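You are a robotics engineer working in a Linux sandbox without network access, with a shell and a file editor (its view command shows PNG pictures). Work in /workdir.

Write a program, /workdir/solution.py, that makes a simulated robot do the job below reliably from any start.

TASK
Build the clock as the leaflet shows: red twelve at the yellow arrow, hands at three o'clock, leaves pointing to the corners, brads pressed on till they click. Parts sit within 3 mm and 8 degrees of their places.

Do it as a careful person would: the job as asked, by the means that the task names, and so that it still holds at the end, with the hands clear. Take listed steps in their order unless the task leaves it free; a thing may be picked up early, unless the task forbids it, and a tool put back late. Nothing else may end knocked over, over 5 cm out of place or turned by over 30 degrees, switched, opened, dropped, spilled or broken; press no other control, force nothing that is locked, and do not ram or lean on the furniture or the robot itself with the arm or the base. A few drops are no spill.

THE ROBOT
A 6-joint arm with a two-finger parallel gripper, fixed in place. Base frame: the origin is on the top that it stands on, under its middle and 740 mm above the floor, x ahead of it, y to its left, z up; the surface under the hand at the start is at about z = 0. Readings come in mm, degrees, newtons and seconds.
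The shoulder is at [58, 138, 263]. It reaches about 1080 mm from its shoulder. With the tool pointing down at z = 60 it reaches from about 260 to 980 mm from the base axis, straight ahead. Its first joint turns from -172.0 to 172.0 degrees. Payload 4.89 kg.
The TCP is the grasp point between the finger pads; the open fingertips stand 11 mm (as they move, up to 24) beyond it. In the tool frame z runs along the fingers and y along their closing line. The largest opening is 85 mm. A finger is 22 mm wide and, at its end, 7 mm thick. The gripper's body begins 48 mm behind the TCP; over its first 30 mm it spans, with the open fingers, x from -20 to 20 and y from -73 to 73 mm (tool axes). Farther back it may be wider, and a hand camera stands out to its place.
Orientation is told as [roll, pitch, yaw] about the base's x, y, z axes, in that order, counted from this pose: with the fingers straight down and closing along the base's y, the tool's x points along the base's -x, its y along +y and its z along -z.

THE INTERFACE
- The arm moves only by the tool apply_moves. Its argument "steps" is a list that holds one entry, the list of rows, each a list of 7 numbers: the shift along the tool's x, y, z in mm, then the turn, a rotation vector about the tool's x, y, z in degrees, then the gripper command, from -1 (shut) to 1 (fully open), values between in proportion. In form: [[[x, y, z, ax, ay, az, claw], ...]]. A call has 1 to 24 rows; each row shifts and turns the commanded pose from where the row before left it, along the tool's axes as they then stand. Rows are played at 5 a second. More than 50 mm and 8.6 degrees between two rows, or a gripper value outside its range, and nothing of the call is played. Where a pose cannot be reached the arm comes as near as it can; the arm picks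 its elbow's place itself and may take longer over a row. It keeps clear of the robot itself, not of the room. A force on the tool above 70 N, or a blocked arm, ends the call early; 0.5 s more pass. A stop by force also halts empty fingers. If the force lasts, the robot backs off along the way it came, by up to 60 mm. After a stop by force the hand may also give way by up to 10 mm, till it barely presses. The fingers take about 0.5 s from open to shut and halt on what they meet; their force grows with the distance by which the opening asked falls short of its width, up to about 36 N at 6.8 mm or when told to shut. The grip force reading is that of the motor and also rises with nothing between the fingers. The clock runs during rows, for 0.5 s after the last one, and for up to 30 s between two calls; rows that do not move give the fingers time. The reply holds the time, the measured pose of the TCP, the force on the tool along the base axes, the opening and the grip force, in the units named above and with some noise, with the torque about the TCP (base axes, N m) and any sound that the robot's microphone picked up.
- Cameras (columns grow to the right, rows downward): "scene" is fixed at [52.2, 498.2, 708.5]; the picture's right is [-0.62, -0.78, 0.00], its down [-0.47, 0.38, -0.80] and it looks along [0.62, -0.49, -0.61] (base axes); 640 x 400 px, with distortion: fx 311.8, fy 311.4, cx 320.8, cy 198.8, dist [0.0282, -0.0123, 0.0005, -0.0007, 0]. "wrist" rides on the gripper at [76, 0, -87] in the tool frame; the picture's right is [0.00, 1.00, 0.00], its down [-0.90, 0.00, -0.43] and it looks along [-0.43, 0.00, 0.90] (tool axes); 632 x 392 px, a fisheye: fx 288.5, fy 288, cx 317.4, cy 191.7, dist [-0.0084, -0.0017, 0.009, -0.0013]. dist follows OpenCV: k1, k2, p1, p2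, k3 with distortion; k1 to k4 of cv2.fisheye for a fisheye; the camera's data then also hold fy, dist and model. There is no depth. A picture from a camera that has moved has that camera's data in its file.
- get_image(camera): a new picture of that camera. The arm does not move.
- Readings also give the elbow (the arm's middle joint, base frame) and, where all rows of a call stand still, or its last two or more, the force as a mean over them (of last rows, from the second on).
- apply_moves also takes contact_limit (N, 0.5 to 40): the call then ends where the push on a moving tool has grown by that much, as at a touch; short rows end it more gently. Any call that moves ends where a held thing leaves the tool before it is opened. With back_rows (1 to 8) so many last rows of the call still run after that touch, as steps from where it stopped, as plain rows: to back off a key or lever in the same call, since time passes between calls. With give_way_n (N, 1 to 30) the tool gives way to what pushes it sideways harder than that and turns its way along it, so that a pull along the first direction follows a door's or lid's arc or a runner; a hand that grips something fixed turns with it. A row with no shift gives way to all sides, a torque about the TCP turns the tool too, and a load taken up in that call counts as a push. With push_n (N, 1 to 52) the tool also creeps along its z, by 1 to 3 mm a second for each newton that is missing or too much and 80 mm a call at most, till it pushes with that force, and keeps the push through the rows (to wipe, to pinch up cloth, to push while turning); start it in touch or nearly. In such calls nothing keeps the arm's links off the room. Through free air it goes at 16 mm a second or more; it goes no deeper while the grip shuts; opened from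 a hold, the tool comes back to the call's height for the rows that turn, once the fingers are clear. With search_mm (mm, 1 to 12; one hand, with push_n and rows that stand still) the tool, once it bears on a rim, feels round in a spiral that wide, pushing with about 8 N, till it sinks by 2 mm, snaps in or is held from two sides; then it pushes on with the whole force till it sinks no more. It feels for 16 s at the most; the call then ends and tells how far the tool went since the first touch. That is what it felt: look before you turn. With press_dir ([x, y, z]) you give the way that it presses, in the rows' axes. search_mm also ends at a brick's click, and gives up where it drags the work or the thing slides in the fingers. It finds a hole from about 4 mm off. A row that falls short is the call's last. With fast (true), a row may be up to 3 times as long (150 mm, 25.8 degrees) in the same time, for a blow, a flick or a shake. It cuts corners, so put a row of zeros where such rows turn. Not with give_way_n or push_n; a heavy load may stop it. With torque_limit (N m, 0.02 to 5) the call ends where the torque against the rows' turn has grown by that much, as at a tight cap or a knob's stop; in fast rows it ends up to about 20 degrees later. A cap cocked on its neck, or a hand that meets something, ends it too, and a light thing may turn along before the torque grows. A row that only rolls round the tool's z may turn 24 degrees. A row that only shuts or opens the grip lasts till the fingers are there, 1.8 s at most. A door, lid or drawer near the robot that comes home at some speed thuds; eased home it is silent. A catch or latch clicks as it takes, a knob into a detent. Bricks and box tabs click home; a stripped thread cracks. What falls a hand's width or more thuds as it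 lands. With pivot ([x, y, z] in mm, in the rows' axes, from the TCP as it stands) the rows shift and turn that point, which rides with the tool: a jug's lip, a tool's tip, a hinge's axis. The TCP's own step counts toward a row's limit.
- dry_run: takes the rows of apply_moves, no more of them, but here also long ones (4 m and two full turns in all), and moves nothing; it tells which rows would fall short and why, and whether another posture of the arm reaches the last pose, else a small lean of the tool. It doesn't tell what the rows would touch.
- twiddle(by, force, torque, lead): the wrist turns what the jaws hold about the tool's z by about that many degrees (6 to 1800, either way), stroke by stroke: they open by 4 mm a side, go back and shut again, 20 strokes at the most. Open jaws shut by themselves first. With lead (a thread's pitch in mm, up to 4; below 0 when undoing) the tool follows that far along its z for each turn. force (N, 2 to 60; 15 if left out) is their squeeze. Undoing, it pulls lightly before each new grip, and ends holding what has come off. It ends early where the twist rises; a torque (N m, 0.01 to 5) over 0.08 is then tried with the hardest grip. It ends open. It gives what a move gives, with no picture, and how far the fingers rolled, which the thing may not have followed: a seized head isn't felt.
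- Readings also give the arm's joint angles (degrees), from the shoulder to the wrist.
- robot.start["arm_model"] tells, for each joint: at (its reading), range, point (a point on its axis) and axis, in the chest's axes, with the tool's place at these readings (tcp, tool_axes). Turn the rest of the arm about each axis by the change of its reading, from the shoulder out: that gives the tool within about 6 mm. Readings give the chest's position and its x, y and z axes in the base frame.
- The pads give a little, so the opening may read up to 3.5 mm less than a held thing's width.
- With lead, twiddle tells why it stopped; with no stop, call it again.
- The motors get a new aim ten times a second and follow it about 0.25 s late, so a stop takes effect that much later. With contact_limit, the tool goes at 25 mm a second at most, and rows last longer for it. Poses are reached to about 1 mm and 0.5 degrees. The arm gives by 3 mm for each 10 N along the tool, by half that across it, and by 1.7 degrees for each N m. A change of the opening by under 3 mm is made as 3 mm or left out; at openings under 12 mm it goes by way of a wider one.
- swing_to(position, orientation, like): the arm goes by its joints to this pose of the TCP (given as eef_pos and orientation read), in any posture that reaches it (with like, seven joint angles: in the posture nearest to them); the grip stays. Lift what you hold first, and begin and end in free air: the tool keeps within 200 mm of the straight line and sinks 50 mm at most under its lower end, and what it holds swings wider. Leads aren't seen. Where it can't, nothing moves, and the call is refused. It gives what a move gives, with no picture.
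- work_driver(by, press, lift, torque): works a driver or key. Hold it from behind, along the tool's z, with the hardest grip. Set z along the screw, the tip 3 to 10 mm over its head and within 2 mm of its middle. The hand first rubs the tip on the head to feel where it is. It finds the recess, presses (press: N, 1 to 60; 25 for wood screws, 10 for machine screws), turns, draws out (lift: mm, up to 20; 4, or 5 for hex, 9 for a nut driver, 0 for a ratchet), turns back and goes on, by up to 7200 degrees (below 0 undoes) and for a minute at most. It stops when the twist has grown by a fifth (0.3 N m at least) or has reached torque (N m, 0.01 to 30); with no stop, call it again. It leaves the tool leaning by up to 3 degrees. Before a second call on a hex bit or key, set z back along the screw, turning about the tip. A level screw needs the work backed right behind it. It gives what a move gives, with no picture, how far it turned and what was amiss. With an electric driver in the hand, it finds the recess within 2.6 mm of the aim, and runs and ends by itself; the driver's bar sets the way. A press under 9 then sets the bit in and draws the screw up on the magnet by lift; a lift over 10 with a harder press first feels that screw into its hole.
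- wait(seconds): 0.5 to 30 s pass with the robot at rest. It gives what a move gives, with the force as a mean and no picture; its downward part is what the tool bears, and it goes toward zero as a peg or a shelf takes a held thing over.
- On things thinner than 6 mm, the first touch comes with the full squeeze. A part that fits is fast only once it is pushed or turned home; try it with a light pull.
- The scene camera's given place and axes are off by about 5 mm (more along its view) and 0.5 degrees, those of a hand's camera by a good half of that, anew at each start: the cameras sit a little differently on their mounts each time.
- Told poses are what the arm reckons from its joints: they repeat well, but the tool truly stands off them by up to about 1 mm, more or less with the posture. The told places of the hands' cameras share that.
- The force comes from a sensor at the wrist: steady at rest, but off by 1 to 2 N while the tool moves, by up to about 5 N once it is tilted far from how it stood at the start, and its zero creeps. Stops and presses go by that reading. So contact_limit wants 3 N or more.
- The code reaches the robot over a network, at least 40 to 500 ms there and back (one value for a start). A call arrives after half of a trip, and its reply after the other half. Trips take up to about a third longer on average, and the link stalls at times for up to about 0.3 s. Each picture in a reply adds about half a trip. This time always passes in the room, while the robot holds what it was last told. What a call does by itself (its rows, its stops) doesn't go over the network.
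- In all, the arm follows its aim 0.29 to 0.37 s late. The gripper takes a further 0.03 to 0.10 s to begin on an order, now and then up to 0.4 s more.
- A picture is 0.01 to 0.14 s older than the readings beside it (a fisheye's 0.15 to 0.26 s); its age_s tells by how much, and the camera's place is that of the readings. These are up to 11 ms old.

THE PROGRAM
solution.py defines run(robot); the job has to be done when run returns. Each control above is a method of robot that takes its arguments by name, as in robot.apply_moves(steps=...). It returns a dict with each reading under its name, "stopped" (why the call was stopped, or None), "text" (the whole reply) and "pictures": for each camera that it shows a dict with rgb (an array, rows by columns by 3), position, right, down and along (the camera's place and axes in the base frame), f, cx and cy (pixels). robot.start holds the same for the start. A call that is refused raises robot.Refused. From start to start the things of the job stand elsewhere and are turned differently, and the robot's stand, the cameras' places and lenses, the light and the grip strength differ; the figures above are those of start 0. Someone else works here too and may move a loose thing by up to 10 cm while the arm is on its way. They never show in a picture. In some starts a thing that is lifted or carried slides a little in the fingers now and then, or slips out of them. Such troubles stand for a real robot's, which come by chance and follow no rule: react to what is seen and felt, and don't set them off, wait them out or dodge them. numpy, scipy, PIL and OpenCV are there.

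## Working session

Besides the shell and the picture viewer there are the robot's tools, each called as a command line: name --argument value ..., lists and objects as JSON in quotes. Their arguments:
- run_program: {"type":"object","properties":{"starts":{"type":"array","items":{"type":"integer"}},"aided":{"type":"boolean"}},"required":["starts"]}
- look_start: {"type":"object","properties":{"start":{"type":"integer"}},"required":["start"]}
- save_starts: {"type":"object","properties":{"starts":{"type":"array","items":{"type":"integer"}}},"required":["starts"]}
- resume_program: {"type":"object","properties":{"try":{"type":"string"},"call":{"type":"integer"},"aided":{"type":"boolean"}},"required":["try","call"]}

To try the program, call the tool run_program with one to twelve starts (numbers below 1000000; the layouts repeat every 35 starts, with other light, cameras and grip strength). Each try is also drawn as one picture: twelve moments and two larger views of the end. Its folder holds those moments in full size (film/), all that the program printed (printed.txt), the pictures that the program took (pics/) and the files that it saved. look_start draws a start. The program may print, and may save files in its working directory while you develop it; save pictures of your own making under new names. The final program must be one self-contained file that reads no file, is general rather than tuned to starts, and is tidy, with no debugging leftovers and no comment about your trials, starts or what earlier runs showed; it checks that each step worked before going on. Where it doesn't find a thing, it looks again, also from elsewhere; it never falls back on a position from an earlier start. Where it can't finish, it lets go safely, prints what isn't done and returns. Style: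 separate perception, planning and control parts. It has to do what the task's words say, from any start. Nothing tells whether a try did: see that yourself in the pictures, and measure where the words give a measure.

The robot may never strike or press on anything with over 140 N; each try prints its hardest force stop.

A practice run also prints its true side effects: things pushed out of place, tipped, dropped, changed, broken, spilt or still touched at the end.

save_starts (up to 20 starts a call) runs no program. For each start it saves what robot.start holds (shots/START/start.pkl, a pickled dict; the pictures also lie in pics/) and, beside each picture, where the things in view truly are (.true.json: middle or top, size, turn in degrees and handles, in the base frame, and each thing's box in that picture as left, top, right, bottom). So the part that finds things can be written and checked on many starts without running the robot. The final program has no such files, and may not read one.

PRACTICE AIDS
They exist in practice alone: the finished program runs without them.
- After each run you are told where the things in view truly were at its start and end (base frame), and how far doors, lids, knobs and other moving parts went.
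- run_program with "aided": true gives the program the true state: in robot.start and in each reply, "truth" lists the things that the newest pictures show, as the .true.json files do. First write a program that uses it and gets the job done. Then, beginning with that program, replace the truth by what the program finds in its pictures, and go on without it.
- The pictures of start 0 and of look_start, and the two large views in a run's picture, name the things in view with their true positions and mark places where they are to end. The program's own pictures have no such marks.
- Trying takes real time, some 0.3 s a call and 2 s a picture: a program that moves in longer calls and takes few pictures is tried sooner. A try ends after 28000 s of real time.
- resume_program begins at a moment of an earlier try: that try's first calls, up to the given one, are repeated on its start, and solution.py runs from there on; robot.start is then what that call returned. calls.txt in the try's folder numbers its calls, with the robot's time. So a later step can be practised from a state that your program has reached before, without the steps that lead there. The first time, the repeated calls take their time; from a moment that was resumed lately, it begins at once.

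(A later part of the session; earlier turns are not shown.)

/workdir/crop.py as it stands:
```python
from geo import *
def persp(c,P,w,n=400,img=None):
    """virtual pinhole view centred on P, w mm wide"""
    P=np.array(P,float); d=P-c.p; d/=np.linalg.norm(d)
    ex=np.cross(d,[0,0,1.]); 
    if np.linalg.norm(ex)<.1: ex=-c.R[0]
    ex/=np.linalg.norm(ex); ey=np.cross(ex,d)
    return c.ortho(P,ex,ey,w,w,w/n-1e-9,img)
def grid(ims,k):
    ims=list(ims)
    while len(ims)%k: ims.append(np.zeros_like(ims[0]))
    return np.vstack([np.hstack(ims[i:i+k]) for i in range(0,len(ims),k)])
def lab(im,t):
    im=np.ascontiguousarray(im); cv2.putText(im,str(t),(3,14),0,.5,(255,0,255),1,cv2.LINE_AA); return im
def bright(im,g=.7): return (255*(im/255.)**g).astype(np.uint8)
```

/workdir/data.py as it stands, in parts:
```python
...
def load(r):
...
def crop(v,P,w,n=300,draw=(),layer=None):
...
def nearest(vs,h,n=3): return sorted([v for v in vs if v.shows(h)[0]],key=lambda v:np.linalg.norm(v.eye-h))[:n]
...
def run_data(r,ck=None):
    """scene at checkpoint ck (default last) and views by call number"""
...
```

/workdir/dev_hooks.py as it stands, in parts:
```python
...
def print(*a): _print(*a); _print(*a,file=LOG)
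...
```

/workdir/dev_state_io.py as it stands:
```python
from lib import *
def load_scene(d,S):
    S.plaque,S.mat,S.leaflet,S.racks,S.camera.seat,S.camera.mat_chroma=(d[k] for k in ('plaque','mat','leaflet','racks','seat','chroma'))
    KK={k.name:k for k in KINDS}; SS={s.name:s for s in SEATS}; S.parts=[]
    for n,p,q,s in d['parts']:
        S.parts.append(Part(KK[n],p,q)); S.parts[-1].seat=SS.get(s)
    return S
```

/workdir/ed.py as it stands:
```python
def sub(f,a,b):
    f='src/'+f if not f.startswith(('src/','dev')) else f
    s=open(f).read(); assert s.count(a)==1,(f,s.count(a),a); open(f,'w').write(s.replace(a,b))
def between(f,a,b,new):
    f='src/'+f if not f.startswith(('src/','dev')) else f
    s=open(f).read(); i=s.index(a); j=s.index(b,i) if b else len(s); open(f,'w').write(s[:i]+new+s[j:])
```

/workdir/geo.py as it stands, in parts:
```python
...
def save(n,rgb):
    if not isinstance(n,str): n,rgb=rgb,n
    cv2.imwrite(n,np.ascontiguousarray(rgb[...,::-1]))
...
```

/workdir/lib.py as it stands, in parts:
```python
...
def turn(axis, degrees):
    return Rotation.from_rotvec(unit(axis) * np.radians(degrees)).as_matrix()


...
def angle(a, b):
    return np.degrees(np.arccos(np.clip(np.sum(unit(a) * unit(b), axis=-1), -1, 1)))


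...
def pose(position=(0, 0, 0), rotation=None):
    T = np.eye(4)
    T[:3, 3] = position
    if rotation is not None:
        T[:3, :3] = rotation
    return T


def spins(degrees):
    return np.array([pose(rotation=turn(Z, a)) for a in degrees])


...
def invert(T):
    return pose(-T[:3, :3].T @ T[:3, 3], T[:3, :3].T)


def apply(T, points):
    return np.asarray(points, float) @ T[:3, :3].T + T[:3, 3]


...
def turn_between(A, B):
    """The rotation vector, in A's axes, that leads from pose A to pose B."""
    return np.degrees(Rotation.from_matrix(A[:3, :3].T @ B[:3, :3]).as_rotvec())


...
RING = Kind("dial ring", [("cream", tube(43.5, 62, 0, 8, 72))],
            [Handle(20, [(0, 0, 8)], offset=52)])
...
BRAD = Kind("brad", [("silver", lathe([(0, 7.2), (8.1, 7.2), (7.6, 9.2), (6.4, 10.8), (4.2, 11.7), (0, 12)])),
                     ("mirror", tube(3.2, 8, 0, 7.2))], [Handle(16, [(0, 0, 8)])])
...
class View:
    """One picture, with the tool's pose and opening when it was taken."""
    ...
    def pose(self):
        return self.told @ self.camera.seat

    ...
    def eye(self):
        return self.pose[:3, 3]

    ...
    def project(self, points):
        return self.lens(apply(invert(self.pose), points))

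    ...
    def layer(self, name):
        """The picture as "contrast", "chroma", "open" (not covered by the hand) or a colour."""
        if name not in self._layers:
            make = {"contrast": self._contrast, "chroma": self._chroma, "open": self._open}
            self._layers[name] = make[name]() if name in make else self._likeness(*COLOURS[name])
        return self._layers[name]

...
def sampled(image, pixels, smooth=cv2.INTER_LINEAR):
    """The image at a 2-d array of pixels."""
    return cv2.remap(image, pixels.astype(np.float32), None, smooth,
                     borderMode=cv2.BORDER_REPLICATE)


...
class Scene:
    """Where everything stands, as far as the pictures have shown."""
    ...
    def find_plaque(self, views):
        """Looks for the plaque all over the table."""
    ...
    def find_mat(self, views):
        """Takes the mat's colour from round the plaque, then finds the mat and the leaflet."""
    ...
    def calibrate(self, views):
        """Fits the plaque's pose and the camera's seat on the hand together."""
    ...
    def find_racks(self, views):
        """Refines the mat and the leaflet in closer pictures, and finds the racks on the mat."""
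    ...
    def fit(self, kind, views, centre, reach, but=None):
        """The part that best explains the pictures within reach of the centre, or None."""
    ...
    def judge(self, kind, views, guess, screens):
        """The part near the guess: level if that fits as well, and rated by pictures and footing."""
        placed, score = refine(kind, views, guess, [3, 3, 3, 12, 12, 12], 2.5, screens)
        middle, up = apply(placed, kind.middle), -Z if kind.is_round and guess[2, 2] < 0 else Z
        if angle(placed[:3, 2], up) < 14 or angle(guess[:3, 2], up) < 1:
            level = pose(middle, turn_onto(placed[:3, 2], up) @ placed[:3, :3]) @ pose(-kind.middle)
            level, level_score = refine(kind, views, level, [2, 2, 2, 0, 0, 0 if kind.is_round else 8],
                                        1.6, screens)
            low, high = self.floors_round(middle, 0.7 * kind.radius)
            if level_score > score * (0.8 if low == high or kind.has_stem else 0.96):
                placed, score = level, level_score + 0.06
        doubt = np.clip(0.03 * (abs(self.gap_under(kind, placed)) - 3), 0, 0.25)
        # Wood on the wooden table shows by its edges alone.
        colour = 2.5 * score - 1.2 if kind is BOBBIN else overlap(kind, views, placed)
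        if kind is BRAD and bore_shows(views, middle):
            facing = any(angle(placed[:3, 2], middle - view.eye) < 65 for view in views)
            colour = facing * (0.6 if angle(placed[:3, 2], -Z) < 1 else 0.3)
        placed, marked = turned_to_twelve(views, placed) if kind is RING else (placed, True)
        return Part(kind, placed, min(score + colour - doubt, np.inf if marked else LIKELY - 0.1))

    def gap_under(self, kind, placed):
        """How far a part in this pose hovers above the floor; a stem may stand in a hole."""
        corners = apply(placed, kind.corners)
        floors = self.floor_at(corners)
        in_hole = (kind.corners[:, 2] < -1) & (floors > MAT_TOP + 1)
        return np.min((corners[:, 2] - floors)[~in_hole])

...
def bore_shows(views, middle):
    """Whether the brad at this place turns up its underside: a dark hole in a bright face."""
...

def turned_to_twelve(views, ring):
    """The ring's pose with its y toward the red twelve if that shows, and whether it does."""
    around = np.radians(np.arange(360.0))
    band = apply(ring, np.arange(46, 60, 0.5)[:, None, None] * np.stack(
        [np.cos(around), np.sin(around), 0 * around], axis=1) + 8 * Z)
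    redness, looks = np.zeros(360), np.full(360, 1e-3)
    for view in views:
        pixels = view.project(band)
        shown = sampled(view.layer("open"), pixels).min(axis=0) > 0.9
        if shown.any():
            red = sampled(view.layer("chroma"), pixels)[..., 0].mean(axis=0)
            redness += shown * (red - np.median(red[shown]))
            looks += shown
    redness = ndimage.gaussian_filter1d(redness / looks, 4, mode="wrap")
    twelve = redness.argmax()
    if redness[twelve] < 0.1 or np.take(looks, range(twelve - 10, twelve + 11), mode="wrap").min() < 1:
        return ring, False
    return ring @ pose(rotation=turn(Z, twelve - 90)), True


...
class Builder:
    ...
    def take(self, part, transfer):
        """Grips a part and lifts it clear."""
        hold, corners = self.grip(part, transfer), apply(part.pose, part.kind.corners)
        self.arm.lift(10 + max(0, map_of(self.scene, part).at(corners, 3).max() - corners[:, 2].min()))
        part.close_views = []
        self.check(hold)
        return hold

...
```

```bash
cd /workdir && ls runs/047_start127/ && cat data.py && python3 - <<'P'
import cv2,glob,numpy as np,json
fs=sorted(glob.glob('runs/047_start127/pics/*_wrist.png'),key=lambda f:int(f.split('/')[-1].split('_')[0]))
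print([f.split('/')[-1][:-10] for f in fs[:40]])
ims=[cv2.imread(f) for f in fs[27:33]]
for f in fs[27:33]: print(f, json.load(open(f[:-3]+'json')).get('position'))
cv2.imwrite('v/a.png',np.vstack([np.hstack(ims[i:i+2]) for i in (0,2,4)]))
P
```

```text
calls.txt
film
film.png
pics
printed.txt
solution.py
from lib import *
from crop import save,bright,grid,lab
import pickle,os,time
np.set_printoptions(suppress=True,linewidth=170,precision=2)
RUNS=['007_start5','007_start10','008_start0','008_start28','009_start56','009_start69','009_start46','009_start41','009_start50','009_start64']
def load(r):
    o,M,T,st=pickle.load(open(f'runs/{r}/shots.pkl','rb')); cam=Camera()
    V={}
    for x in o: V.setdefault(x[0],[]).append(View(cam,*x[1:]))
    f=f'runs/{r}/cal.pkl'
    if not os.path.exists(f):
        plq=[t for t in T if t['name'].startswith('clock')][0]
        P0=pose([*plq['centre'][:2],28],turn(Z,plq['yaw']))
        def place(x,v): return invert(v.told@nudged(np.eye(4),x[6:12]))@nudged(P0,x[:6])
        x,sc=align(PLAQUE,V['cal'],place,[5,5,5,.2,.2,2,4,4,4,.5,.5,.5],(5,4,2.5,1.5,1,.5,.3,.3))
        print(r,x.round(2),round(sc,2)); cam.seat=nudged(np.eye(4),x[6:12]); P=nudged(P0,x[:6])
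        pts=apply(P,np.array([(a,b,-20) for a in np.linspace(-150,150,20) for b in (-115,115)]))
        ch=np.median(np.concatenate([sampled(v.layer('chroma'),v.project(pts[v.shows(pts)])[None])[0] for v in V['cal']]),0)[:2]
        pickle.dump((cam.seat,ch,P),open(f,'wb'))
    cam.seat,cam.mat_chroma,P=pickle.load(open(f,'rb'))
    return V,M,T,P
def crop(v,P,w,n=300,draw=(),layer=None):
    P=np.array(P,float); e=v.eye; d=unit(P-e); ex=np.cross(d,Z); ex=unit(ex if np.linalg.norm(ex)>.05 else -v.pose[:3,0]); ey=np.cross(ex,d)
    a=(np.arange(n)+.5)/n*w-w/2; G=P+a[None,:,None]*ex-a[:,None,None]*ey
    src=v.rgb if layer is None else np.dstack([(255*v.layer(l)).astype(np.uint8) for l in (layer*3)[:3]])
    im=bright(cv2.remap(src,v.project(G).astype(np.float32),None,cv2.INTER_CUBIC)).copy()
    for sh,T in draw:
        sh=getattr(sh,'shape',sh) if not isinstance(sh,np.ndarray) else sh
        Q=apply(T,sh.points[sh.visible_edges(apply(invert(T),e))[0]]) if hasattr(sh,'points') else apply(T,sh)
        Q=e+(Q-e)*(((P-e)@d)/((Q-e)@d))[:,None]-P
        for q in Q: cv2.circle(im,(int((q@ex/w+.5)*n*8-4),int((-q@ey/w+.5)*n*8-4)),7,(255,0,255),-1,cv2.LINE_AA,3)
    return im
def kind_of(name):
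    return {'cream':RING,'short':HOUR_HAND,'long':MINUTE_HAND,'gold':GOLD_GEAR,'teal':TEAL_GEAR,'orange':ORANGE_GEAR,'white':WHITE_GEAR,'wooden':BOBBIN,'red':RED_FLOWER,'yellow':YELLOW_FLOWER,'blue':BLUE_FLOWER,'green':SPRIG}.get(name.split()[0])
def scene(r):
    V,M,T,P=load(r); S=Scene(); S.camera=V['cal'][0].camera
    S.plaque,S.mat,S.leaflet,S.racks,pp=pickle.load(open(f'runs/{r}/scene.pkl','rb'))
    KK={k.name:k for k in globals().values() if isinstance(k,Kind)}
    S.parts=[Part(KK[n],p,q) for n,p,q in pp]; return V,M,T,S
def nearest(vs,h,n=3): return sorted([v for v in vs if v.shows(h)[0]],key=lambda v:np.linalg.norm(v.eye-h))[:n]
import json,glob
from dev_state_io import load_scene
def run_data(r,ck=None):
    """scene at checkpoint ck (default last) and views by call number"""
    C,L=pickle.load(open(f'runs/{r}/ck.pkl','rb')); S=load_scene(C[ck or max(C)],Scene()); V={}
    files=sorted(f for f in glob.glob(f'runs/{r}/pics/*_wrist.png') if not f.endswith('/000_wrist.png'))
    files.sort(key=lambda f:int(os.path.basename(f).split('_')[0]))
    class Lazy(dict):
        def __missing__(self,n):
            k=[x[0] for x in L].index(n); f=files[k]; p=json.load(open(f[:-3]+'json')); p['rgb']=cv2.imread(f)[...,::-1].copy()
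            self[n]=View(S.camera,p,L[k][1],L[k][2]); return self[n]
    V=Lazy(); V.numbers=[x[0] for x in L]; V.C=C; return S,V
['000', '004', '008', '012', '016', '020', '024', '028', '031', '035', '039', '042', '046', '050', '053', '057', '060', '064', '067', '071', '074', '078', '081', '085', '089', '093', '096', '100', '104', '109', '125', '130', '134', '139', '142', '145', '149', '154', '158', '161']
runs/047_start127/pics/100_wrist.png [261.1, -99.6, 176.2]
runs/047_start127/pics/104_wrist.png [374.3, -66.0, 138.7]
runs/047_start127/pics/109_wrist.png [417.6, -81.3, 98.7]
runs/047_start127/pics/125_wrist.png [284.6, -50.4, 218.5]
runs/047_start127/pics/130_wrist.png [384.2, -126.0, 218.3]
runs/047_start127/pics/134_wrist.png [412.0, -127.7, 210.8]
```

View /workdir/v/a.png

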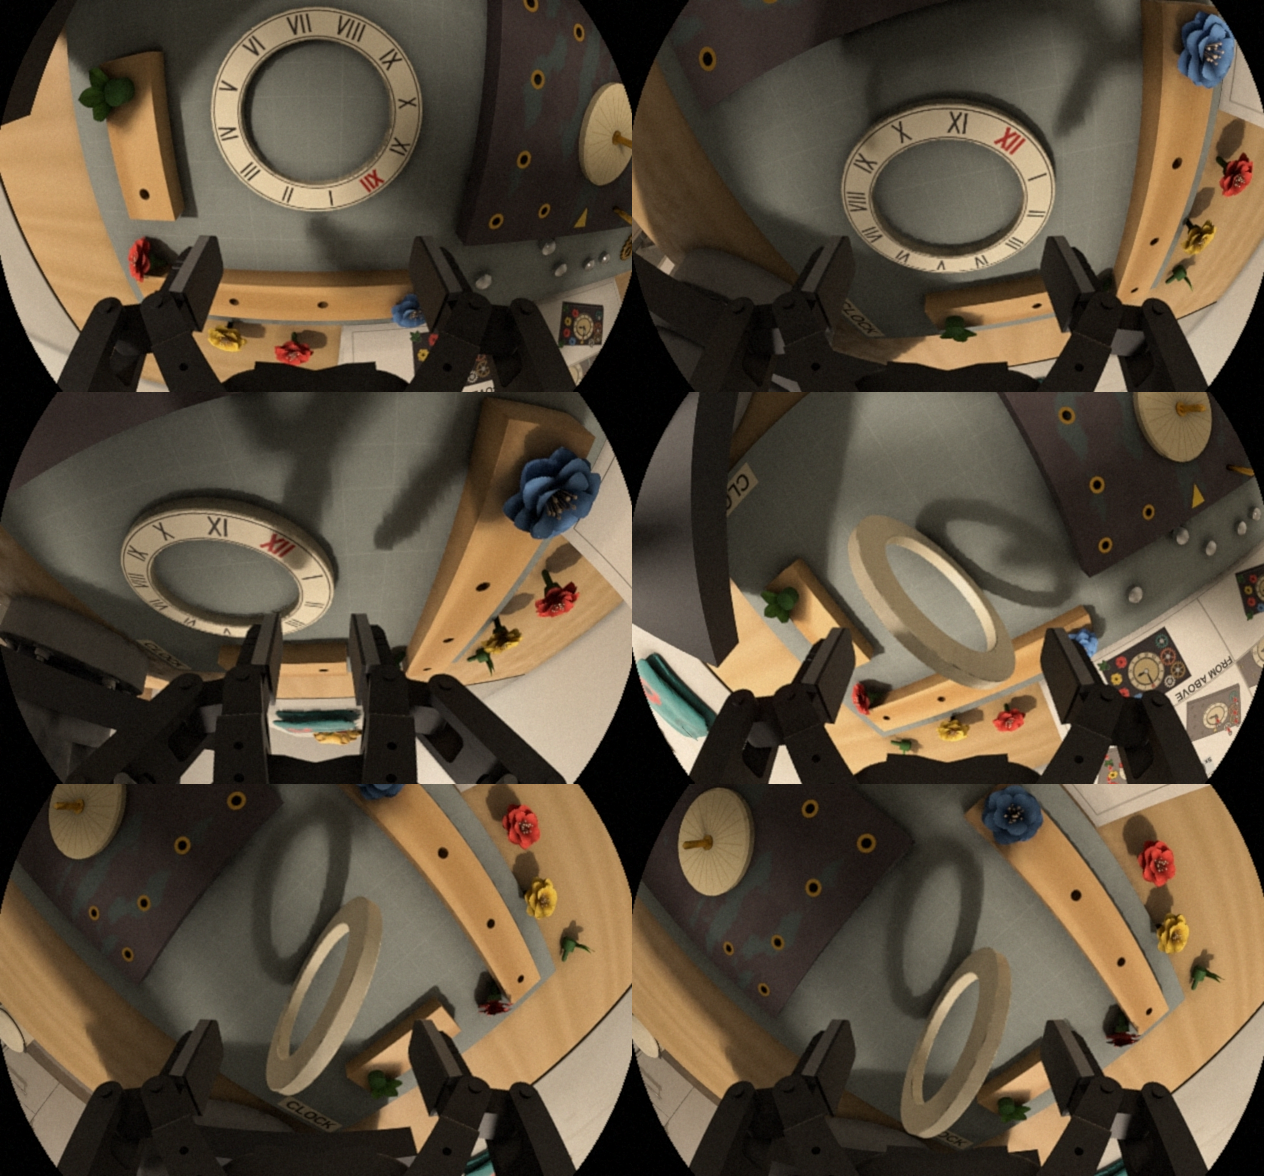

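```bash
cd /workdir && cat src/d_sight.py
```

```text
# ======================================================================================
# Perception: pictures of the hand camera, and fitting shapes to them.
# ======================================================================================

class Camera:
    """What has been learnt about the hand camera: its true seat and how it renders the mat."""

    def __init__(self):
        self.seat = np.eye(4)
        self.mat_chroma = np.zeros(2, np.float32)


class View:
    """One picture, with the tool's pose and opening when it was taken."""

    def __init__(self, camera, picture, tool, opening):
        axes = np.array([picture["right"], picture["down"], picture["along"]], float).T
        self.told = pose(picture["position"], Rotation.from_matrix(axes).as_matrix())
        self.camera, self.tool, self.opening, self.rgb = camera, tool, opening, picture["rgb"]
        self.focal = np.array([picture["f"], picture["fy"]])
        self.centre = np.array([picture["cx"], picture["cy"]])
        self.distortion = np.array(picture["dist"])
        self.fingers = apply(tool, hand_triangles(opening))
        self.forget()

    def forget(self):
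        """Drops what was worked out from the picture."""
        self._layers = {}

    @property
    def pose(self):
        return self.told @ self.camera.seat

    @property
    def eye(self):
        return self.pose[:3, 3]

    def lens(self, points):
        """The pixels of points that are given in the camera's axes."""
        radius = np.hypot(points[..., 0], points[..., 1]) + 1e-9
        off_axis = np.arctan2(radius, points[..., 2])
        bent = off_axis * np.polyval([*self.distortion[::-1], 1], off_axis ** 2)
        return points[..., :2] * (bent / radius)[..., None] * self.focal + self.centre

    def project(self, points):
        return self.lens(apply(invert(self.pose), points))

    def in_frame(self, pixels):
        size = np.array(self.rgb.shape[1::-1])
        return (((pixels > 3) & (pixels < size - 4)).all(axis=-1)
                & (np.linalg.norm(pixels - self.centre, axis=-1) < 0.485 * size[0]))

    def shows(self, points):
        points = np.atleast_2d(points)
        return self.in_frame(self.project(points)) & ~hidden_behind(self.fingers, self.eye, points)

    def layer(self, name):
        """The picture as "contrast", "chroma", "open" (not covered by the hand) or a colour."""
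        if name not in self._layers:
            make = {"contrast": self._contrast, "chroma": self._chroma, "open": self._open}
            self._layers[name] = make[name]() if name in make else self._likeness(*COLOURS[name])
        return self._layers[name]

    def _contrast(self):
        red, green, blue = np.moveaxis(self.rgb.astype(np.float32), 2, 0)
        return np.dstack([blurred((red + green + blue) / 3, 0.5), blurred(red - green, 0.8),
                          blurred((red + green) / 2 - blue, 0.8)])

    def _chroma(self):
        red, green, blue = np.moveaxis(np.log(blurred(self.rgb.astype(np.float32), 0.8) + 6), 2, 0)
        lightness = (red + green + blue) / 3
        usual = np.percentile(lightness[:len(lightness) * 2 // 3:4, ::4], 60)
        return np.dstack([red - green, green - blue, lightness - usual])

    def _open(self):
        rows, columns = np.indices(self.rgb.shape[:2])
        mask = self.in_frame(np.dstack([columns, rows])).astype(np.float32)
        for part in hand_boxes(self.opening):
            outline = self.project(apply(self.tool, box_points(*part, 8)))
            cv2.fillConvexPoly(mask, cv2.convexHull(outline.round().astype(np.int32)), 0)
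        return mask

    def _likeness(self, chroma, along, across, lightness):
        layer, hue = self.layer("chroma"), unit(chroma).astype(np.float32)
        off = layer[..., :2] - self.camera.mat_chroma - np.float32(chroma)
        spread = (off @ hue / along) ** 2 + (off @ (hue[::-1] * np.float32((1, -1))) / across) ** 2
        inside = np.minimum(layer[..., 2] - lightness[0], lightness[1] - layer[..., 2])
        return np.clip(0.5 + inside / 0.4, 0, 1) / (1 + spread ** 3)


def blurred(image, sigma):
    return cv2.GaussianBlur(image, (0, 0), sigma)


def sampled(image, pixels, smooth=cv2.INTER_LINEAR):
    """The image at a 2-d array of pixels."""
    return cv2.remap(image, pixels.astype(np.float32), None, smooth,
                     borderMode=cv2.BORDER_REPLICATE)


def edge_profiles(shape, colours, view, placed, screens, reach):
    """Looks across each visible edge of a shape, placed in the camera's axes, for a contrast.

    Gives the edge points, their pixels, normals and weights, and for each of them the offsets
    and strengths of the contrasts found, or None if nothing of the shape shows."""
    index, contour = shape.visible_edges(np.linalg.inv(placed)[:3, 3])
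    pixels = view.lens(apply(placed, shape.points[index]))
    seen = view.in_frame(pixels) & ~hidden_behind(
        np.concatenate([view.fingers, *screens]), view.eye,
        apply(view.pose @ placed, shape.points[index]))
    if not seen.any():
        return None
    index, contour, pixels = index[seen], contour[seen], pixels[seen]
    points = shape.points[index]
    along, inward = (10 * (view.lens(apply(placed, points + 0.1 * direction[index])) - pixels)
                     for direction in (shape.tangents, shape.inward))
    weights = np.minimum(np.linalg.norm(along, axis=1) * shape.lengths[index] / 3, 1)
    along = unit(along)
    normals = along[:, ::-1] * (1, -1)
    normals *= np.where(np.sum(normals * inward, axis=1) > 0, -1, 1)[:, None]
    offsets = np.arange(-np.ceil(reach) - 2, np.ceil(reach) + 2.1, 0.5)
    lines = pixels[:, None] + offsets[:, None] * normals[:, None]
    profile = sum(sampled(view.layer("contrast"), lines + k * along[:, None], cv2.INTER_CUBIC)
                  for k in (-1, 0, 1)) / 3
    slope = np.linalg.norm(profile[:, 4:-2] - profile[:, 2:-4], axis=2)
    before, here, after = slope[:, :-2], slope[:, 1:-1], slope[:, 2:]
    peak = (here > before) & (here >= after)
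    exact = offsets[4:-4] + 0.25 * peak * (before - after) / np.minimum(before - 2 * here + after, -1e-6)
    strength = peak * (here ** 2 / (here ** 2 + 3.0 ** 2)) ** 2
    for colour in set(colours):
        own = (np.array(colours) == colour)[shape.piece[index]]
        if own.any():
            likeness = sampled(view.layer(colour), lines[own])
            inside, outside = likeness[:, :-8], likeness[:, 8:] * (colour != "wood")
            strength[own] *= np.where(contour[own, None], (0.15 + 0.85 * inside) * (1 - 0.6 * outside),
                                      0.1 + 0.6 * np.maximum(inside, outside))
    return points, pixels, normals, weights, exact, strength


def align(shape, views, place, freedom, widths, colours=(), screens=()):
    """Fits a shape's edges to the pictures; gives the best parameters and a score up to 1.

    place(parameters, view) is the shape's pose in the camera's axes, freedom tells how far
    each parameter may be from zero, and widths (mm) how far from each edge to look, by rounds."""
    freedom = np.asarray(freedom, float)
    free, values, score = np.flatnonzero(freedom), np.zeros(len(freedom)), 0.0
    for width in widths:
        found = []
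        for view in views:
            placed = place(values, view)
            spread = np.hypot(0.7, width * view.focal[0] / np.linalg.norm(placed[:3, 3]))
            profiles = edge_profiles(shape, colours, view, placed, screens, 2.5 * spread)
            if profiles is not None:
                points, pixels, normals, weights, offsets, strength = profiles
                moved = [view.lens(apply(place(values + step, view), points)) - pixels
                         for step in 1e-3 * np.eye(len(values))[free]]
                slopes = 1e3 * np.sum(np.array(moved) * normals, axis=2).T
                found.append((slopes / spread, weights, offsets / spread, strength))
        if not found:
            return values, 0.0
        change = np.zeros(len(free))
        for _ in range(5):
            normal = np.diag(freedom[free] ** -2)
            pull, support = -normal @ values[free], 0.0
            for slopes, weights, offsets, strength in found:
                votes = strength * np.exp(-0.5 * (offsets - (slopes @ change)[:, None]) ** 2)
                total = votes.sum(axis=1)
                trust = weights / (total + 0.2)
                normal = normal + slopes.T @ (slopes * (trust * total)[:, None])
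                pull = pull + slopes.T @ (trust * np.sum(votes * offsets, axis=1))
                support += weights @ votes.max(axis=1)
            change = np.linalg.solve(normal, pull)
        values[free] += change
        score = support / (sum(entry[1].sum() for entry in found) + 2)
    return values, score


def refine(kind, views, guess, freedom, reach=2.5, screens=(), frame=None, squash=np.eye(4)):
    """The pose of a part near the guess, and its score.

    freedom (mm and degrees) is along and about the axes of the frame, or else about the base's
    axes through the part's middle. squash is how the jaws deform the part."""
    frame = pose(apply(guess, kind.middle)) if frame is None else frame
    within = invert(frame) @ guess

    def moved(values):
        return frame @ nudged(np.eye(4), values) @ within

    widths = [w for w in (4, 2.5, 1.6, 1.0, 0.6) if kind.slack < w <= reach] + [kind.slack] * 2
    values, score = align(kind.shape, views,
                          lambda values, view: invert(view.pose) @ squash @ moved(values),
                          freedom, widths, kind.colours, screens)
    placed = moved(values)
    if kind.is_round:
        placed[:3, :3] = turn_onto(guess[:3, 2], placed[:3, 2]) @ guess[:3, :3]
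    return placed, score


def stem_end(view, placed):
    """Where the end of a part's stem shows, at the expected distance, and how well it matches."""
    cell, end = 0.2, apply(placed, -STEM * Z)
    sight = unit(end - view.eye)
    right = unit(np.cross(sight, placed[:3, 2]))
    axes, window, anchor = np.array([right, np.cross(sight, right)]), (9, 8), np.array([5, 3.6])
    grid = np.dstack(np.meshgrid(*(np.arange(-half, half + cell / 2, cell) for half in window)))
    rgb = sampled(view.rgb.astype(np.float32), view.project(end + grid @ axes), cv2.INTER_CUBIC)
    green = np.maximum(rgb @ np.float32((-2, 3, -1)), -45)    # brass and grey look alike in this
    outline = ((apply(placed, stem().reshape(-1, 3)) - end) @ axes.T + anchor) / cell
    template = cv2.fillConvexPoly(np.zeros((37, 51), np.float32),
                                  cv2.convexHull((16 * outline).astype(np.int32)), 1, shift=4)
    _, score, _, at = cv2.minMaxLoc(
        cv2.matchTemplate(green, blurred(template, 2.5), cv2.TM_CCOEFF_NORMED))
    return end + (np.array(at) * cell + anchor - window) @ axes, score


def overlap(kind, views, placed):
    """How well the colours of a part in this pose cover those in the pictures, from 0 to 1."""
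    colours = sorted(set(kind.colours) - {"mirror"})
    paint = np.array([1 + (colours + ["mirror"]).index(colour) for colour in kind.colours])[kind.shape.owner]
    triangles = apply(placed, kind.shape.triangles)
    common, either = np.zeros(len(colours)), np.full(len(colours), 30.0)
    for view in views:
        middle = apply(placed, kind.middle)
        half = int(1.35 * kind.radius * view.focal[0] / np.linalg.norm(middle - view.eye))
        corner = view.project(middle).round() - half
        corners = (16 * (view.project(triangles) - corner)).astype(np.int32)
        canvas = np.zeros((2 * half + 1,) * 2, np.uint8)
        for k in np.argsort(-np.linalg.norm(triangles.mean(axis=1) - view.eye, axis=1)):
            cv2.fillConvexPoly(canvas, corners[k], int(paint[k]), shift=4)
        pixels = corner + np.dstack(np.indices(canvas.shape)[::-1])
        near = ndimage.distance_transform_edt(canvas == 0) < 8 * half / kind.radius
        counted = near * (canvas <= len(colours)) * sampled(view.layer("open"), pixels)
        for k, colour in enumerate(colours):
            drawn, seen = counted * (canvas == k + 1), counted * sampled(view.layer(colour), pixels)
            common[k] += np.minimum(drawn, seen).sum()
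            either[k] += np.maximum(drawn, seen).sum()
    weights = np.sqrt(either)
    return weights @ (common / either) / weights.sum()


def edge_field(contrast, sigma):
    """Edge directions as doubled angles, so that the two ways across an edge count alike."""
    dy, dx = np.gradient(contrast, axis=(0, 1))
    xx, yy, xy = (np.sum(a * b, axis=2) for a, b in ((dx, dx), (dy, dy), (dx, dy)))
    field = np.dstack([xx - yy, 2 * xy]) / (xx + yy + 3.0 ** 2)[..., None]
    return blurred(field, sigma) * sigma * 1.2


def fields_at(view, pixels, colours, sigma):
    """Edge directions and the slopes of the colours, two channels each, on a grid of pixels."""
    fields = [edge_field(sampled(view.layer("contrast"), pixels), sigma)]
    for colour in colours:
        dy, dx = np.gradient(blurred(sampled(view.layer(colour), pixels), 1.3 * sigma))
        fields.append(-3.2 * sigma * np.dstack([dx, dy]))
    return np.dstack(fields) * sampled(view.layer("open"), pixels)[..., None]


def edge_channels(along, inward, contour):
    """What edges that run in these directions give in the channels of fields_at."""
    normals = unit(along[:, 1::-1] * (1, -1))
    normals *= np.where(np.sum(normals * inward[:, :2], axis=1) > 0, -1, 1)[:, None]
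    return np.stack([normals[:, 0] ** 2 - normals[:, 1] ** 2, 2 * normals.prod(axis=1),
                     normals[:, 0] * contour, normals[:, 1] * contour])


def match_table(kind, view, centre, rotations, reach):
    """How well the part, in each rotation, matches a picture when shifted across the sight.

    Gives the table (rotation, row, column) and the matrix that turns a shift into a cell."""
    cell, stride = 0.75 * max(1, kind.radius / 40), 2
    sight = centre - view.eye
    frame = turn_onto(Z, sight)
    shifts = int(reach / cell / stride) + 1
    inner = int(1.15 * kind.radius / cell) + 2
    ticks = np.arange(-inner - shifts * stride, inner + shifts * stride + 1) * cell
    pixels = view.project(centre + np.dstack(np.meshgrid(ticks, ticks)) @ frame[:, :2].T)
    colours = sorted(set(kind.colours))
    fields = fields_at(view, pixels, colours, (1.0 + kind.slack) / 0.75)
    side = 2 * inner + 1
    windows = np.lib.stride_tricks.sliding_window_view(fields, (side, side), axis=(0, 1))
    windows = windows[::stride, ::stride]

    shape = kind.shape
    outlines = [shape.edges_from(-sight @ rotation) for rotation in rotations]
    owner = np.concatenate([np.full(len(index), k) for k, (index, _) in enumerate(outlines)])
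    index, contour = (np.concatenate(column) for column in zip(*outlines))
    turned = (frame.T @ rotations)[owner]
    points, along, inward = (np.einsum("nij,nj->ni", turned, v[index]) for v in (
        shape.points - kind.middle, shape.tangents, shape.inward))
    depth = np.linalg.norm(sight)
    spots = np.clip((points[:, :2] * depth / (depth + points[:, 2:]) / cell).round() + inner,
                    0, side - 1).astype(int)
    weights = np.linalg.norm(along[:, :2], axis=1) * shape.lengths[index] * np.where(contour, 1, 0.5)
    weights /= np.bincount(owner, weights)[owner]
    own = 2 + 2 * np.array([colours.index(c) for c in kind.colours])[shape.piece[index]]
    channels = np.stack([0 * own, 0 * own + 1, own, own + 1])
    values = weights * edge_channels(along, inward, contour)
    used, columns = np.unique((channels * side + spots[:, 1]) * side + spots[:, 0], return_inverse=True)
    templates = sparse.csr_matrix((values.ravel(), (np.tile(owner, 4), columns.ravel())),
                                  (len(rotations), len(used)), np.float32)
    seen = windows[(slice(None), slice(None), *np.unravel_index(used, windows.shape[2:]))]
    table = templates @ np.ascontiguousarray(seen.reshape(-1, len(used)).T)
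    return table.reshape(-1, *windows.shape[:2]), frame[:, :2] / (cell * stride)


def search(kind, views, centre, reach, rotations, floors, count):
    """The likeliest poses of a part within reach of the centre, with its foot between the floors."""
    ticks = np.arange(-reach, reach + 0.1, 1.5)
    depths = -np.min((kind.corners - kind.middle) @ rotations[:, 2].T, axis=0)
    heights = np.arange(floors[0] + depths.min() - 1, floors[1] + depths.max() + 1.1, 2.0)
    centre = np.array([*centre[:2], heights.mean()])
    level = np.stack(np.meshgrid(ticks, ticks, [0]), axis=-1).reshape(-1, 3)
    offsets = level + (heights - centre[2])[:, None, None] * Z
    lookups = []
    for view in views:
        sight = centre - view.eye
        flat = offsets / (1 + offsets @ sight / (sight @ sight))[..., None]
        widest = np.abs(flat @ turn_onto(Z, sight)[:, :2]).max()
        table, to_cell = match_table(kind, view, centre, rotations, widest)
        cells = (flat @ to_cell).round().astype(int) + table.shape[1] // 2
        lookups.append((table.reshape(len(table), -1), cells @ (1, table.shape[1])))
    scores, places = np.full(len(rotations), -9.0), np.zeros((len(rotations), 3))
    for k, height in enumerate(heights):
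        total = sum(table[:, cells[k]] for table, cells in lookups)
        foot = height - depths
        better = (foot > floors[0] - 2) & (foot < floors[1] + 2) & (total.max(axis=1) > scores)
        scores[better] = total.max(axis=1)[better]
        places[better] = centre + offsets[k, total.argmax(axis=1)[better]]
    poses = []
    for k in np.argsort(-scores):
        T = pose(places[k], rotations[k]) @ pose(-kind.middle)
        if all(misturn(kind, T, other) > 28 for other in poses):
            poses.append(T)
            if len(poses) == count:
                break
    return poses


def misturn(kind, A, B):
    """The angle between two poses of a part, as far as it shows in the part's outline."""
    if kind.is_round:
        return angle(A[:3, 2], B[:3, 2])
    return np.linalg.norm(turn_between(A, B))


def all_rotations(kind):
    """Rotations that cover every way in which the part can lie, the upright ones first."""
    spins = [np.eye(3)] if kind.is_round else [turn(Z, a) for a in range(0, 360, 18)]
    axes = [Z, -Z, *sphere_directions(220 if kind.is_round else 110)]
    return np.array([turn_onto(Z, axis) @ spin for axis in axes for spin in spins])


class Plan:
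    """A level grid on which pictures are laid out as seen from above."""

    def __init__(self, centre, reach, cell, height):
        ticks = np.arange(-reach, reach + cell / 2, cell)
        x, y = np.meshgrid(centre[0] + ticks, centre[1] + ticks)
        self.cell, self.points = cell, np.dstack([x, y, np.full_like(x, height)])

    def fields(self, view, colours, sigma):
        return fields_at(view, view.project(self.points), colours, sigma)

    def mosaic(self, views, colours, sigma):
        covers = sum(sampled(view.layer("open"), view.project(self.points)) for view in views)
        return sum(self.fields(view, colours, sigma) for view in views) / (covers[..., None] + 0.3)

    def template(self, shape, yaws, middle=(0, 0, 0)):
        """A shape's edges from above, averaged over the yaws, in the channels of fields_at."""
        index, contour = shape.visible_edges(middle + 1e4 * Z)
        half = int(np.linalg.norm((shape.points - middle)[:, :2], axis=1).max() / self.cell) + 1
        template = np.zeros((2 * half + 1, 2 * half + 1, 4), np.float32)
        for yaw in yaws:
            points, along, inward = (v[index] @ turn(Z, yaw).T for v in (
                shape.points - middle, shape.tangents, shape.inward))
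            weights = np.linalg.norm(along[:, :2], axis=1) * shape.lengths[index]
            column, row = (points[:, :2] / self.cell).round().astype(int).T + half
            np.add.at(template, (row, column),
                      (edge_channels(along, inward, contour) * weights / weights.sum()).T)
        return template / len(yaws)

    @staticmethod
    def match(fields, template):
        return sum(cv2.filter2D(fields[..., k], -1, template[..., k], borderType=cv2.BORDER_CONSTANT)
                   for k in range(fields.shape[2]))

    def best_places(self, fields, shape, yaws, count):
        """The level poses in which the shape matches the fields best."""
        places = []
        for yaw in yaws:
            _, score, _, (column, row) = cv2.minMaxLoc(self.match(fields, self.template(shape, [yaw])))
            places.append((score, pose(self.points[row, column], turn(Z, yaw))))
        return [T for _, T in sorted(places, key=lambda place: -place[0])[:count]]

    def peaks(self, scores, spacing, least):
        size = int(spacing / self.cell) * 2 + 1
        top = (scores == cv2.dilate(scores, np.ones((size, size), np.uint8))) & (scores > least)
        return scores[top], self.points[top]


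def settle(shape, views, guess, freedom, widths, colours=(), screens=()):
    """The pose of a piece of the workplace near the guess, and its score."""
    values, score = align(shape, views, lambda values, view: invert(view.pose) @ nudged(guess, values),
                          freedom, widths, colours, screens)
    return nudged(guess, values), score
```

```bash
cd /workdir && diff src_v30/e_scene.py src/e_scene.py; diff src_v30/d_sight.py src/d_sight.py; cat runs/047_start127/pics/100_wrist.json
```

```text
223,225c223,225
<         middle, tilt = apply(placed, kind.middle), angle(placed[:3, 2], Z)
<         if tilt < 14 or angle(guess[:3, 2], Z) < 1:
<             level = pose(middle, turn_onto(placed[:3, 2], Z) @ placed[:3, :3]) @ pose(-kind.middle)
---
>         middle, up = apply(placed, kind.middle), -Z if kind.is_round and guess[2, 2] < 0 else Z
>         if angle(placed[:3, 2], up) < 14 or angle(guess[:3, 2], up) < 1:
>             level = pose(middle, turn_onto(placed[:3, 2], up) @ placed[:3, :3]) @ pose(-kind.middle)
233a234,236
>         if kind is BRAD and bore_shows(views, middle):
>             facing = any(angle(placed[:3, 2], middle - view.eye) < 65 for view in views)
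>             colour = facing * (0.6 if angle(placed[:3, 2], -Z) < 1 else 0.3)
286c289,290
<         placed, score = best(taken @ turns_about(3.5 * Y, rolls), [ahead, aside, up, 0, 0, spin])
---
>         placed, score = best(taken @ turns_about(3.5 * Y, rolls),
>                              [ahead * (0.2 if kind in CLOCK_HANDS else 1), aside, up, 0, 0, spin])
336,337c340,341
<         return (np.linalg.norm(off[:2]) < 2.2 and tilt < 4
<                 and -3 < off[2] < (1.6 if part.kind is RING else 2.4))
---
>         aside, above = (3.6, 1.6) if part.kind is RING else (2.2, 2.4)
>         return np.linalg.norm(off[:2]) < aside and -3 < off[2] < above and tilt < 4
405a410,418
> 
> 
> def bore_shows(views, middle):
>     """Whether the brad at this place turns up its underside: a dark hole in a bright face."""
>     around = spins(range(0, 360, 30))[:, :3, 0]
>     probes = (middle + box_points((-3, -3, 3), (3, 3, 3), 1))[:, None] + np.vstack([around, 5.6 * around])
>     lights = [sampled(view.layer("chroma"), view.project(probes))[..., 2] for view in views]
>     return np.mean([np.max(light[:, 12:].min(axis=1) - light[:, :12].mean(axis=1))
>                     for light in lights]) > 0.45
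{"position": [261.1, -99.6, 176.2], "right": [0.7058, 0.7084, 0.0031], "down": [0.6375, -0.6372, 0.4331], "along": [0.3088, -0.3037, -0.9014], "f": 288.5, "cx": 317.4, "cy": 191.7, "fy": 288.0, "dist": [-0.0084, -0.0017, 0.009, -0.0013], "model": "fisheye", "age_s": 0.198}# NOTES (dev only)
```

```bash
cd /workdir && python3 - <<'P'
from ed import *
sub('e_scene.py','''        placed, marked = turned_to_twelve(views, placed) if kind is RING else (placed, True)
''','''        placed, marked = ring_as_printed(views, placed) if kind is RING else (placed, True)
''')
between('e_scene.py','def turned_to_twelve',None,'''def dial_band(views, ring):
    """For each view, the chroma at every degree of the ring's face, and which degrees show."""
    around = spins(range(360))[:, :3, 0]
    band = apply(ring, np.arange(46, 60, 0.5)[:, None, None] * around + 8 * Z)
    for view in views:
        pixels = view.project(band)
        shown = sampled(view.layer("open"), pixels).min(axis=0) > 0.9
        if shown.any() and angle(ring[:3, 2], view.eye - ring[:3, 3]) < 80:
            yield sampled(view.layer("chroma"), pixels), shown


def turned_to_twelve(views, ring):
    """The ring's pose with its y toward the red twelve if that shows, and whether it does."""
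    redness, looks = np.zeros(360), np.full(360, 1e-3)
    for chroma, shown in dial_band(views, ring):
        red = chroma[..., 0].mean(axis=0)
        redness += shown * (red - np.median(red[shown]))
        looks += shown
    redness = ndimage.gaussian_filter1d(redness / looks, 4, mode="wrap")
    twelve = redness.argmax()
    if redness[twelve] < 0.1 or np.take(looks, range(twelve - 10, twelve + 11), mode="wrap").min() < 1:
        return ring, False
    return ring @ pose(rotation=turn(Z, twelve - 90)), True


def face_is_blank(views, ring):
    """Whether most of the ring's face shows, and no numerals on it."""
    for chroma, shown in dial_band(views, ring):
        light = chroma[8:-8, :, 2].mean(axis=0)
        print_depth = ndimage.grey_closing(light, 15, mode="wrap") - light
        if shown.mean() > 0.6 and print_depth[shown].mean() < 0.035:
            return True
    return False


def ring_as_printed(views, ring):
    """The ring's pose as the print on its face tells it, and whether it does."""
    over = pose(2 * RING.middle, turn(X, 180))
    for placed in (ring, ring @ over):
        turned, marked = turned_to_twelve(views, placed)
        if marked or face_is_blank(views, placed):
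            return (turned if marked else placed @ over), True
    return ring, False
''')
P
./build.sh
cat > t2.py <<'P'
import lib; lib.note=lambda *a:None
from data import *
def depth(views,ring):
    o=[]
    for chroma, shown in dial_band(views, ring):
        light = chroma[8:-8, :, 2].mean(axis=0)
        o.append((round(shown.mean(),2),round(float((ndimage.grey_closing(light, 15, mode="wrap") - light)[shown].mean()),3)))
    return o
for r in ('046_start15','046_start17','046_start18','046_start19','046_start20','046_start21'):
    C,_=pickle.load(open(f'runs/{r}/ck.pkl','rb')); S,V=run_data(r,min(C))
    p=[p for p in S.parts if p.kind is RING][0]
    vs=nearest([V[n] for n in V.numbers if n<=min(C)][3:],p.middle,4)
    print(r,depth(vs,p.pose)); f=S.fit(RING,vs,p.middle,11,p); print(f.tilt,f.quality,turn_between(f.pose,p.pose))
# face-down ring
fs=sorted(glob.glob('runs/047_start127/pics/*_wrist.png'),key=lambda f:int(f.split('/')[-1].split('_')[0]))
S=Scene(); mount=invert(V[V.numbers[0]].tool)@V[V.numbers[0]].told
def view(f):
    p=json.load(open(f[:-3]+'json')); p['rgb']=cv2.imread(f)[...,::-1].copy(); v=View(S.camera,p,np.eye(4),85); return View(S.camera,p,v.told@invert(mount),85)
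vs=[view(f) for f in fs[1:26]]
S.find_plaque(vs[:3]); S.find_mat(vs[:3]); S.calibrate(vs[3:10]); S.find_racks(vs[3:]); pickle.dump(S.camera.seat,open('/tmp/seat.pkl','wb'))
f=S.fit(RING,vs[10:],np.array([283,-120,12.]),11); print(f.middle,f.tilt,f.quality)
for k in range(1,14,2):
    vs=[view(f) for f in fs[-k-2:-k]]; f=S.fit(RING,vs,np.array([269,-184,23.]),11)
    if f: print(f.middle,f.tilt,f.quality,depth(vs,f.pose),depth(vs,f.pose@pose(2 * RING.middle, turn(X, 180))))
P
OMP_NUM_THREADS=1 python3 t2.py
```

```text
046_start15 [(np.float64(0.69), 0.07), (np.float64(0.35), 0.096), (np.float64(0.76), 0.055), (np.float64(0.87), 0.08)]
0.00016205964238021514 0.8876147286068525 [ 0.   -0.   -0.42]
046_start17 [(np.float64(0.66), 0.11), (np.float64(0.73), 0.094), (np.float64(0.86), 0.113), (np.float64(0.87), 0.104)]
0.00016205739341037232 1.3104403039320487 [-0.   -0.   -0.33]
046_start18 [(np.float64(0.69), 0.094), (np.float64(0.77), 0.087), (np.float64(0.46), 0.066), (np.float64(1.0), 0.097)]
0.00016205514440931876 1.3618014291019285 [-0.   -0.   -0.48]
046_start19 [(np.float64(0.69), 0.103), (np.float64(0.77), 0.094), (np.float64(0.49), 0.084), (np.float64(1.0), 0.108)]
0.00016205964238021514 1.2771937824695638 [-0.   -0.   -0.76]
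046_start20 [(np.float64(0.69), 0.085), (np.float64(0.34), 0.099), (np.float64(0.75), 0.076), (np.float64(0.87), 0.089)]
0.0001620483972188804 1.2260399795144958 [-0. -0.  0.]
046_start21 [(np.float64(0.68), 0.088), (np.float64(0.73), 0.085), (np.float64(1.0), 0.092), (np.float64(1.0), 0.073)]
0.00016206638910249197 0.8930791322086942 [-0. -0. -0.]
[ 282.31 -119.49   11.95] 0.0001620618913188485 1.3368188580176512
[ 269.07 -184.19   22.77] 170.34659091597155 1.2072209930007924 [] [(np.float64(1.0), 0.003), (np.float64(1.0), 0.002)]
[ 269.19 -184.2    22.55] 170.09599554736172 1.5715321481831361 [] [(np.float64(1.0), 0.006), (np.float64(0.94), 0.006)]
[ 269.1  -184.18   22.36] 170.08315410778525 1.5632299759599926 [] [(np.float64(1.0), 0.002), (np.float64(1.0), 0.003)]
[ 269.23 -184.35   22.83] 169.93729732292667 1.5002338190740399 [] [(np.float64(1.0), 0.004), (np.float64(1.0), 0.007)]
[ 269.46 -184.35   22.66] 169.87240743316468 1.4548766004003606 [] [(np.float64(0.98), 0.002), (np.float64(0.99), 0.002)]
[ 269.22 -184.2    22.64] 170.12549625300542 1.5294453816871143 [] [(np.float64(1.0), 0.005), (np.float64(1.0), 0.002)]
[ 269.02 -184.17   22.82] 169.86512602787533 1.5228011944898907 [] [(np.float64(1.0), 0.003), (np.float64(1.0), 0.006)]
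```

```bash
cd /workdir && sed -i 's/print_depth\[shown\].mean() < 0.035/print_depth[shown].mean() < 0.025/' src/e_scene.py && ./build.sh && cat > t.py <<'P'
import lib; lib.note=lambda *a:None
from data import *
S,V=run_data('046_start15',474)
p=[p for p in S.parts if p.kind is BRAD and p.seat is None][0]
j=Scene.judge
def judge(self,kind,views,guess,screens):
    f=j(self,kind,views,guess,screens); print('  ',apply(guess,kind.middle),round(angle(guess[:3,2],Z)),f.middle,round(f.tilt),round(f.quality,2),bore_shows(views,f.middle),self.gap_under(kind,f.pose).round(1)); return f
Scene.judge=judge
ims=[]
for ns in ((485,488),(334,337),(402,413)):
    f=S.fit(BRAD,[V[n] for n in ns],p.middle,11,p); print(ns,f.middle,f.tilt,f.quality)
    ims+=[crop(V[n],p.middle,70,300,[(BRAD,f.pose)]) for n in ns]
save('v/a.png',grid(ims,6))
P
OMP_NUM_THREADS=1 python3 t.py
```

```text
   [529.45  86.93  34.28] 0 [527.08  86.05  37.44] 0 0.55 True 4.2
   [527.95  85.43  34.28] 180 [528.79  83.34  33.1 ] 154 0.63 True -1.3
   [527.95  86.93  38.28] 28 [527.07  86.05  37.47] 0 0.55 True 4.2
   [526.45  85.43  38.28] 30 [527.07  86.04  37.46] 0 0.55 True 4.2
   [527.95  85.43  36.28] 14 [527.08  86.05  37.45] 0 0.55 True 4.2
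   [527.95  85.43  38.28] 53 [527.07  86.05  37.45] 0 0.54 True 4.2
(485, 488) [528.79  83.34  33.1 ] 153.56653123956139 0.6273374187345117
   [526.45  86.93  34.28] 0 [526.81  85.92  37.11] 0 0.56 True 3.8
   [526.45  86.93  34.28] 180 [527.23  85.19  34.31] 180 0.98 True 1.0
   [526.45  86.93  36.28] 9 [526.81  85.93  37.1 ] 0 0.57 True 3.8
   [526.45  86.93  36.28] 25 [526.8   85.91  37.11] 0 0.57 True 3.8
   [526.45  86.93  36.28] 23 [526.81  85.93  37.08] 0 0.57 True 3.8
   [526.45  86.93  36.28] 36 [526.81  85.92  37.08] 0 0.57 True 3.8
(334, 337) [527.23  85.19  34.31] 179.99983793585977 0.9846316146230124
   [530.95  89.93  32.28] 0 [527.03  86.06  37.18] 0 0.49 True 3.9
   [530.95  89.93  32.28] 180 [534.02  90.3   30.67] 180 0.96 True -2.6
   [529.45  88.43  34.28] 46 [526.94  86.17  36.54] 35 0.36 True -0.2
   [529.45  88.43  34.28] 14 [526.98  86.02  37.25] 0 0.49 True 4.0
   [527.95  88.43  36.28] 64 [526.91  86.1   36.67] 38 0.37 True -0.2
   [529.45  88.43  34.28] 16 [526.94  85.99  37.3 ] 0 0.48 True 4.0
(402, 413) [534.02  90.3   30.67] 179.99983794035762 0.9573852363782684
```

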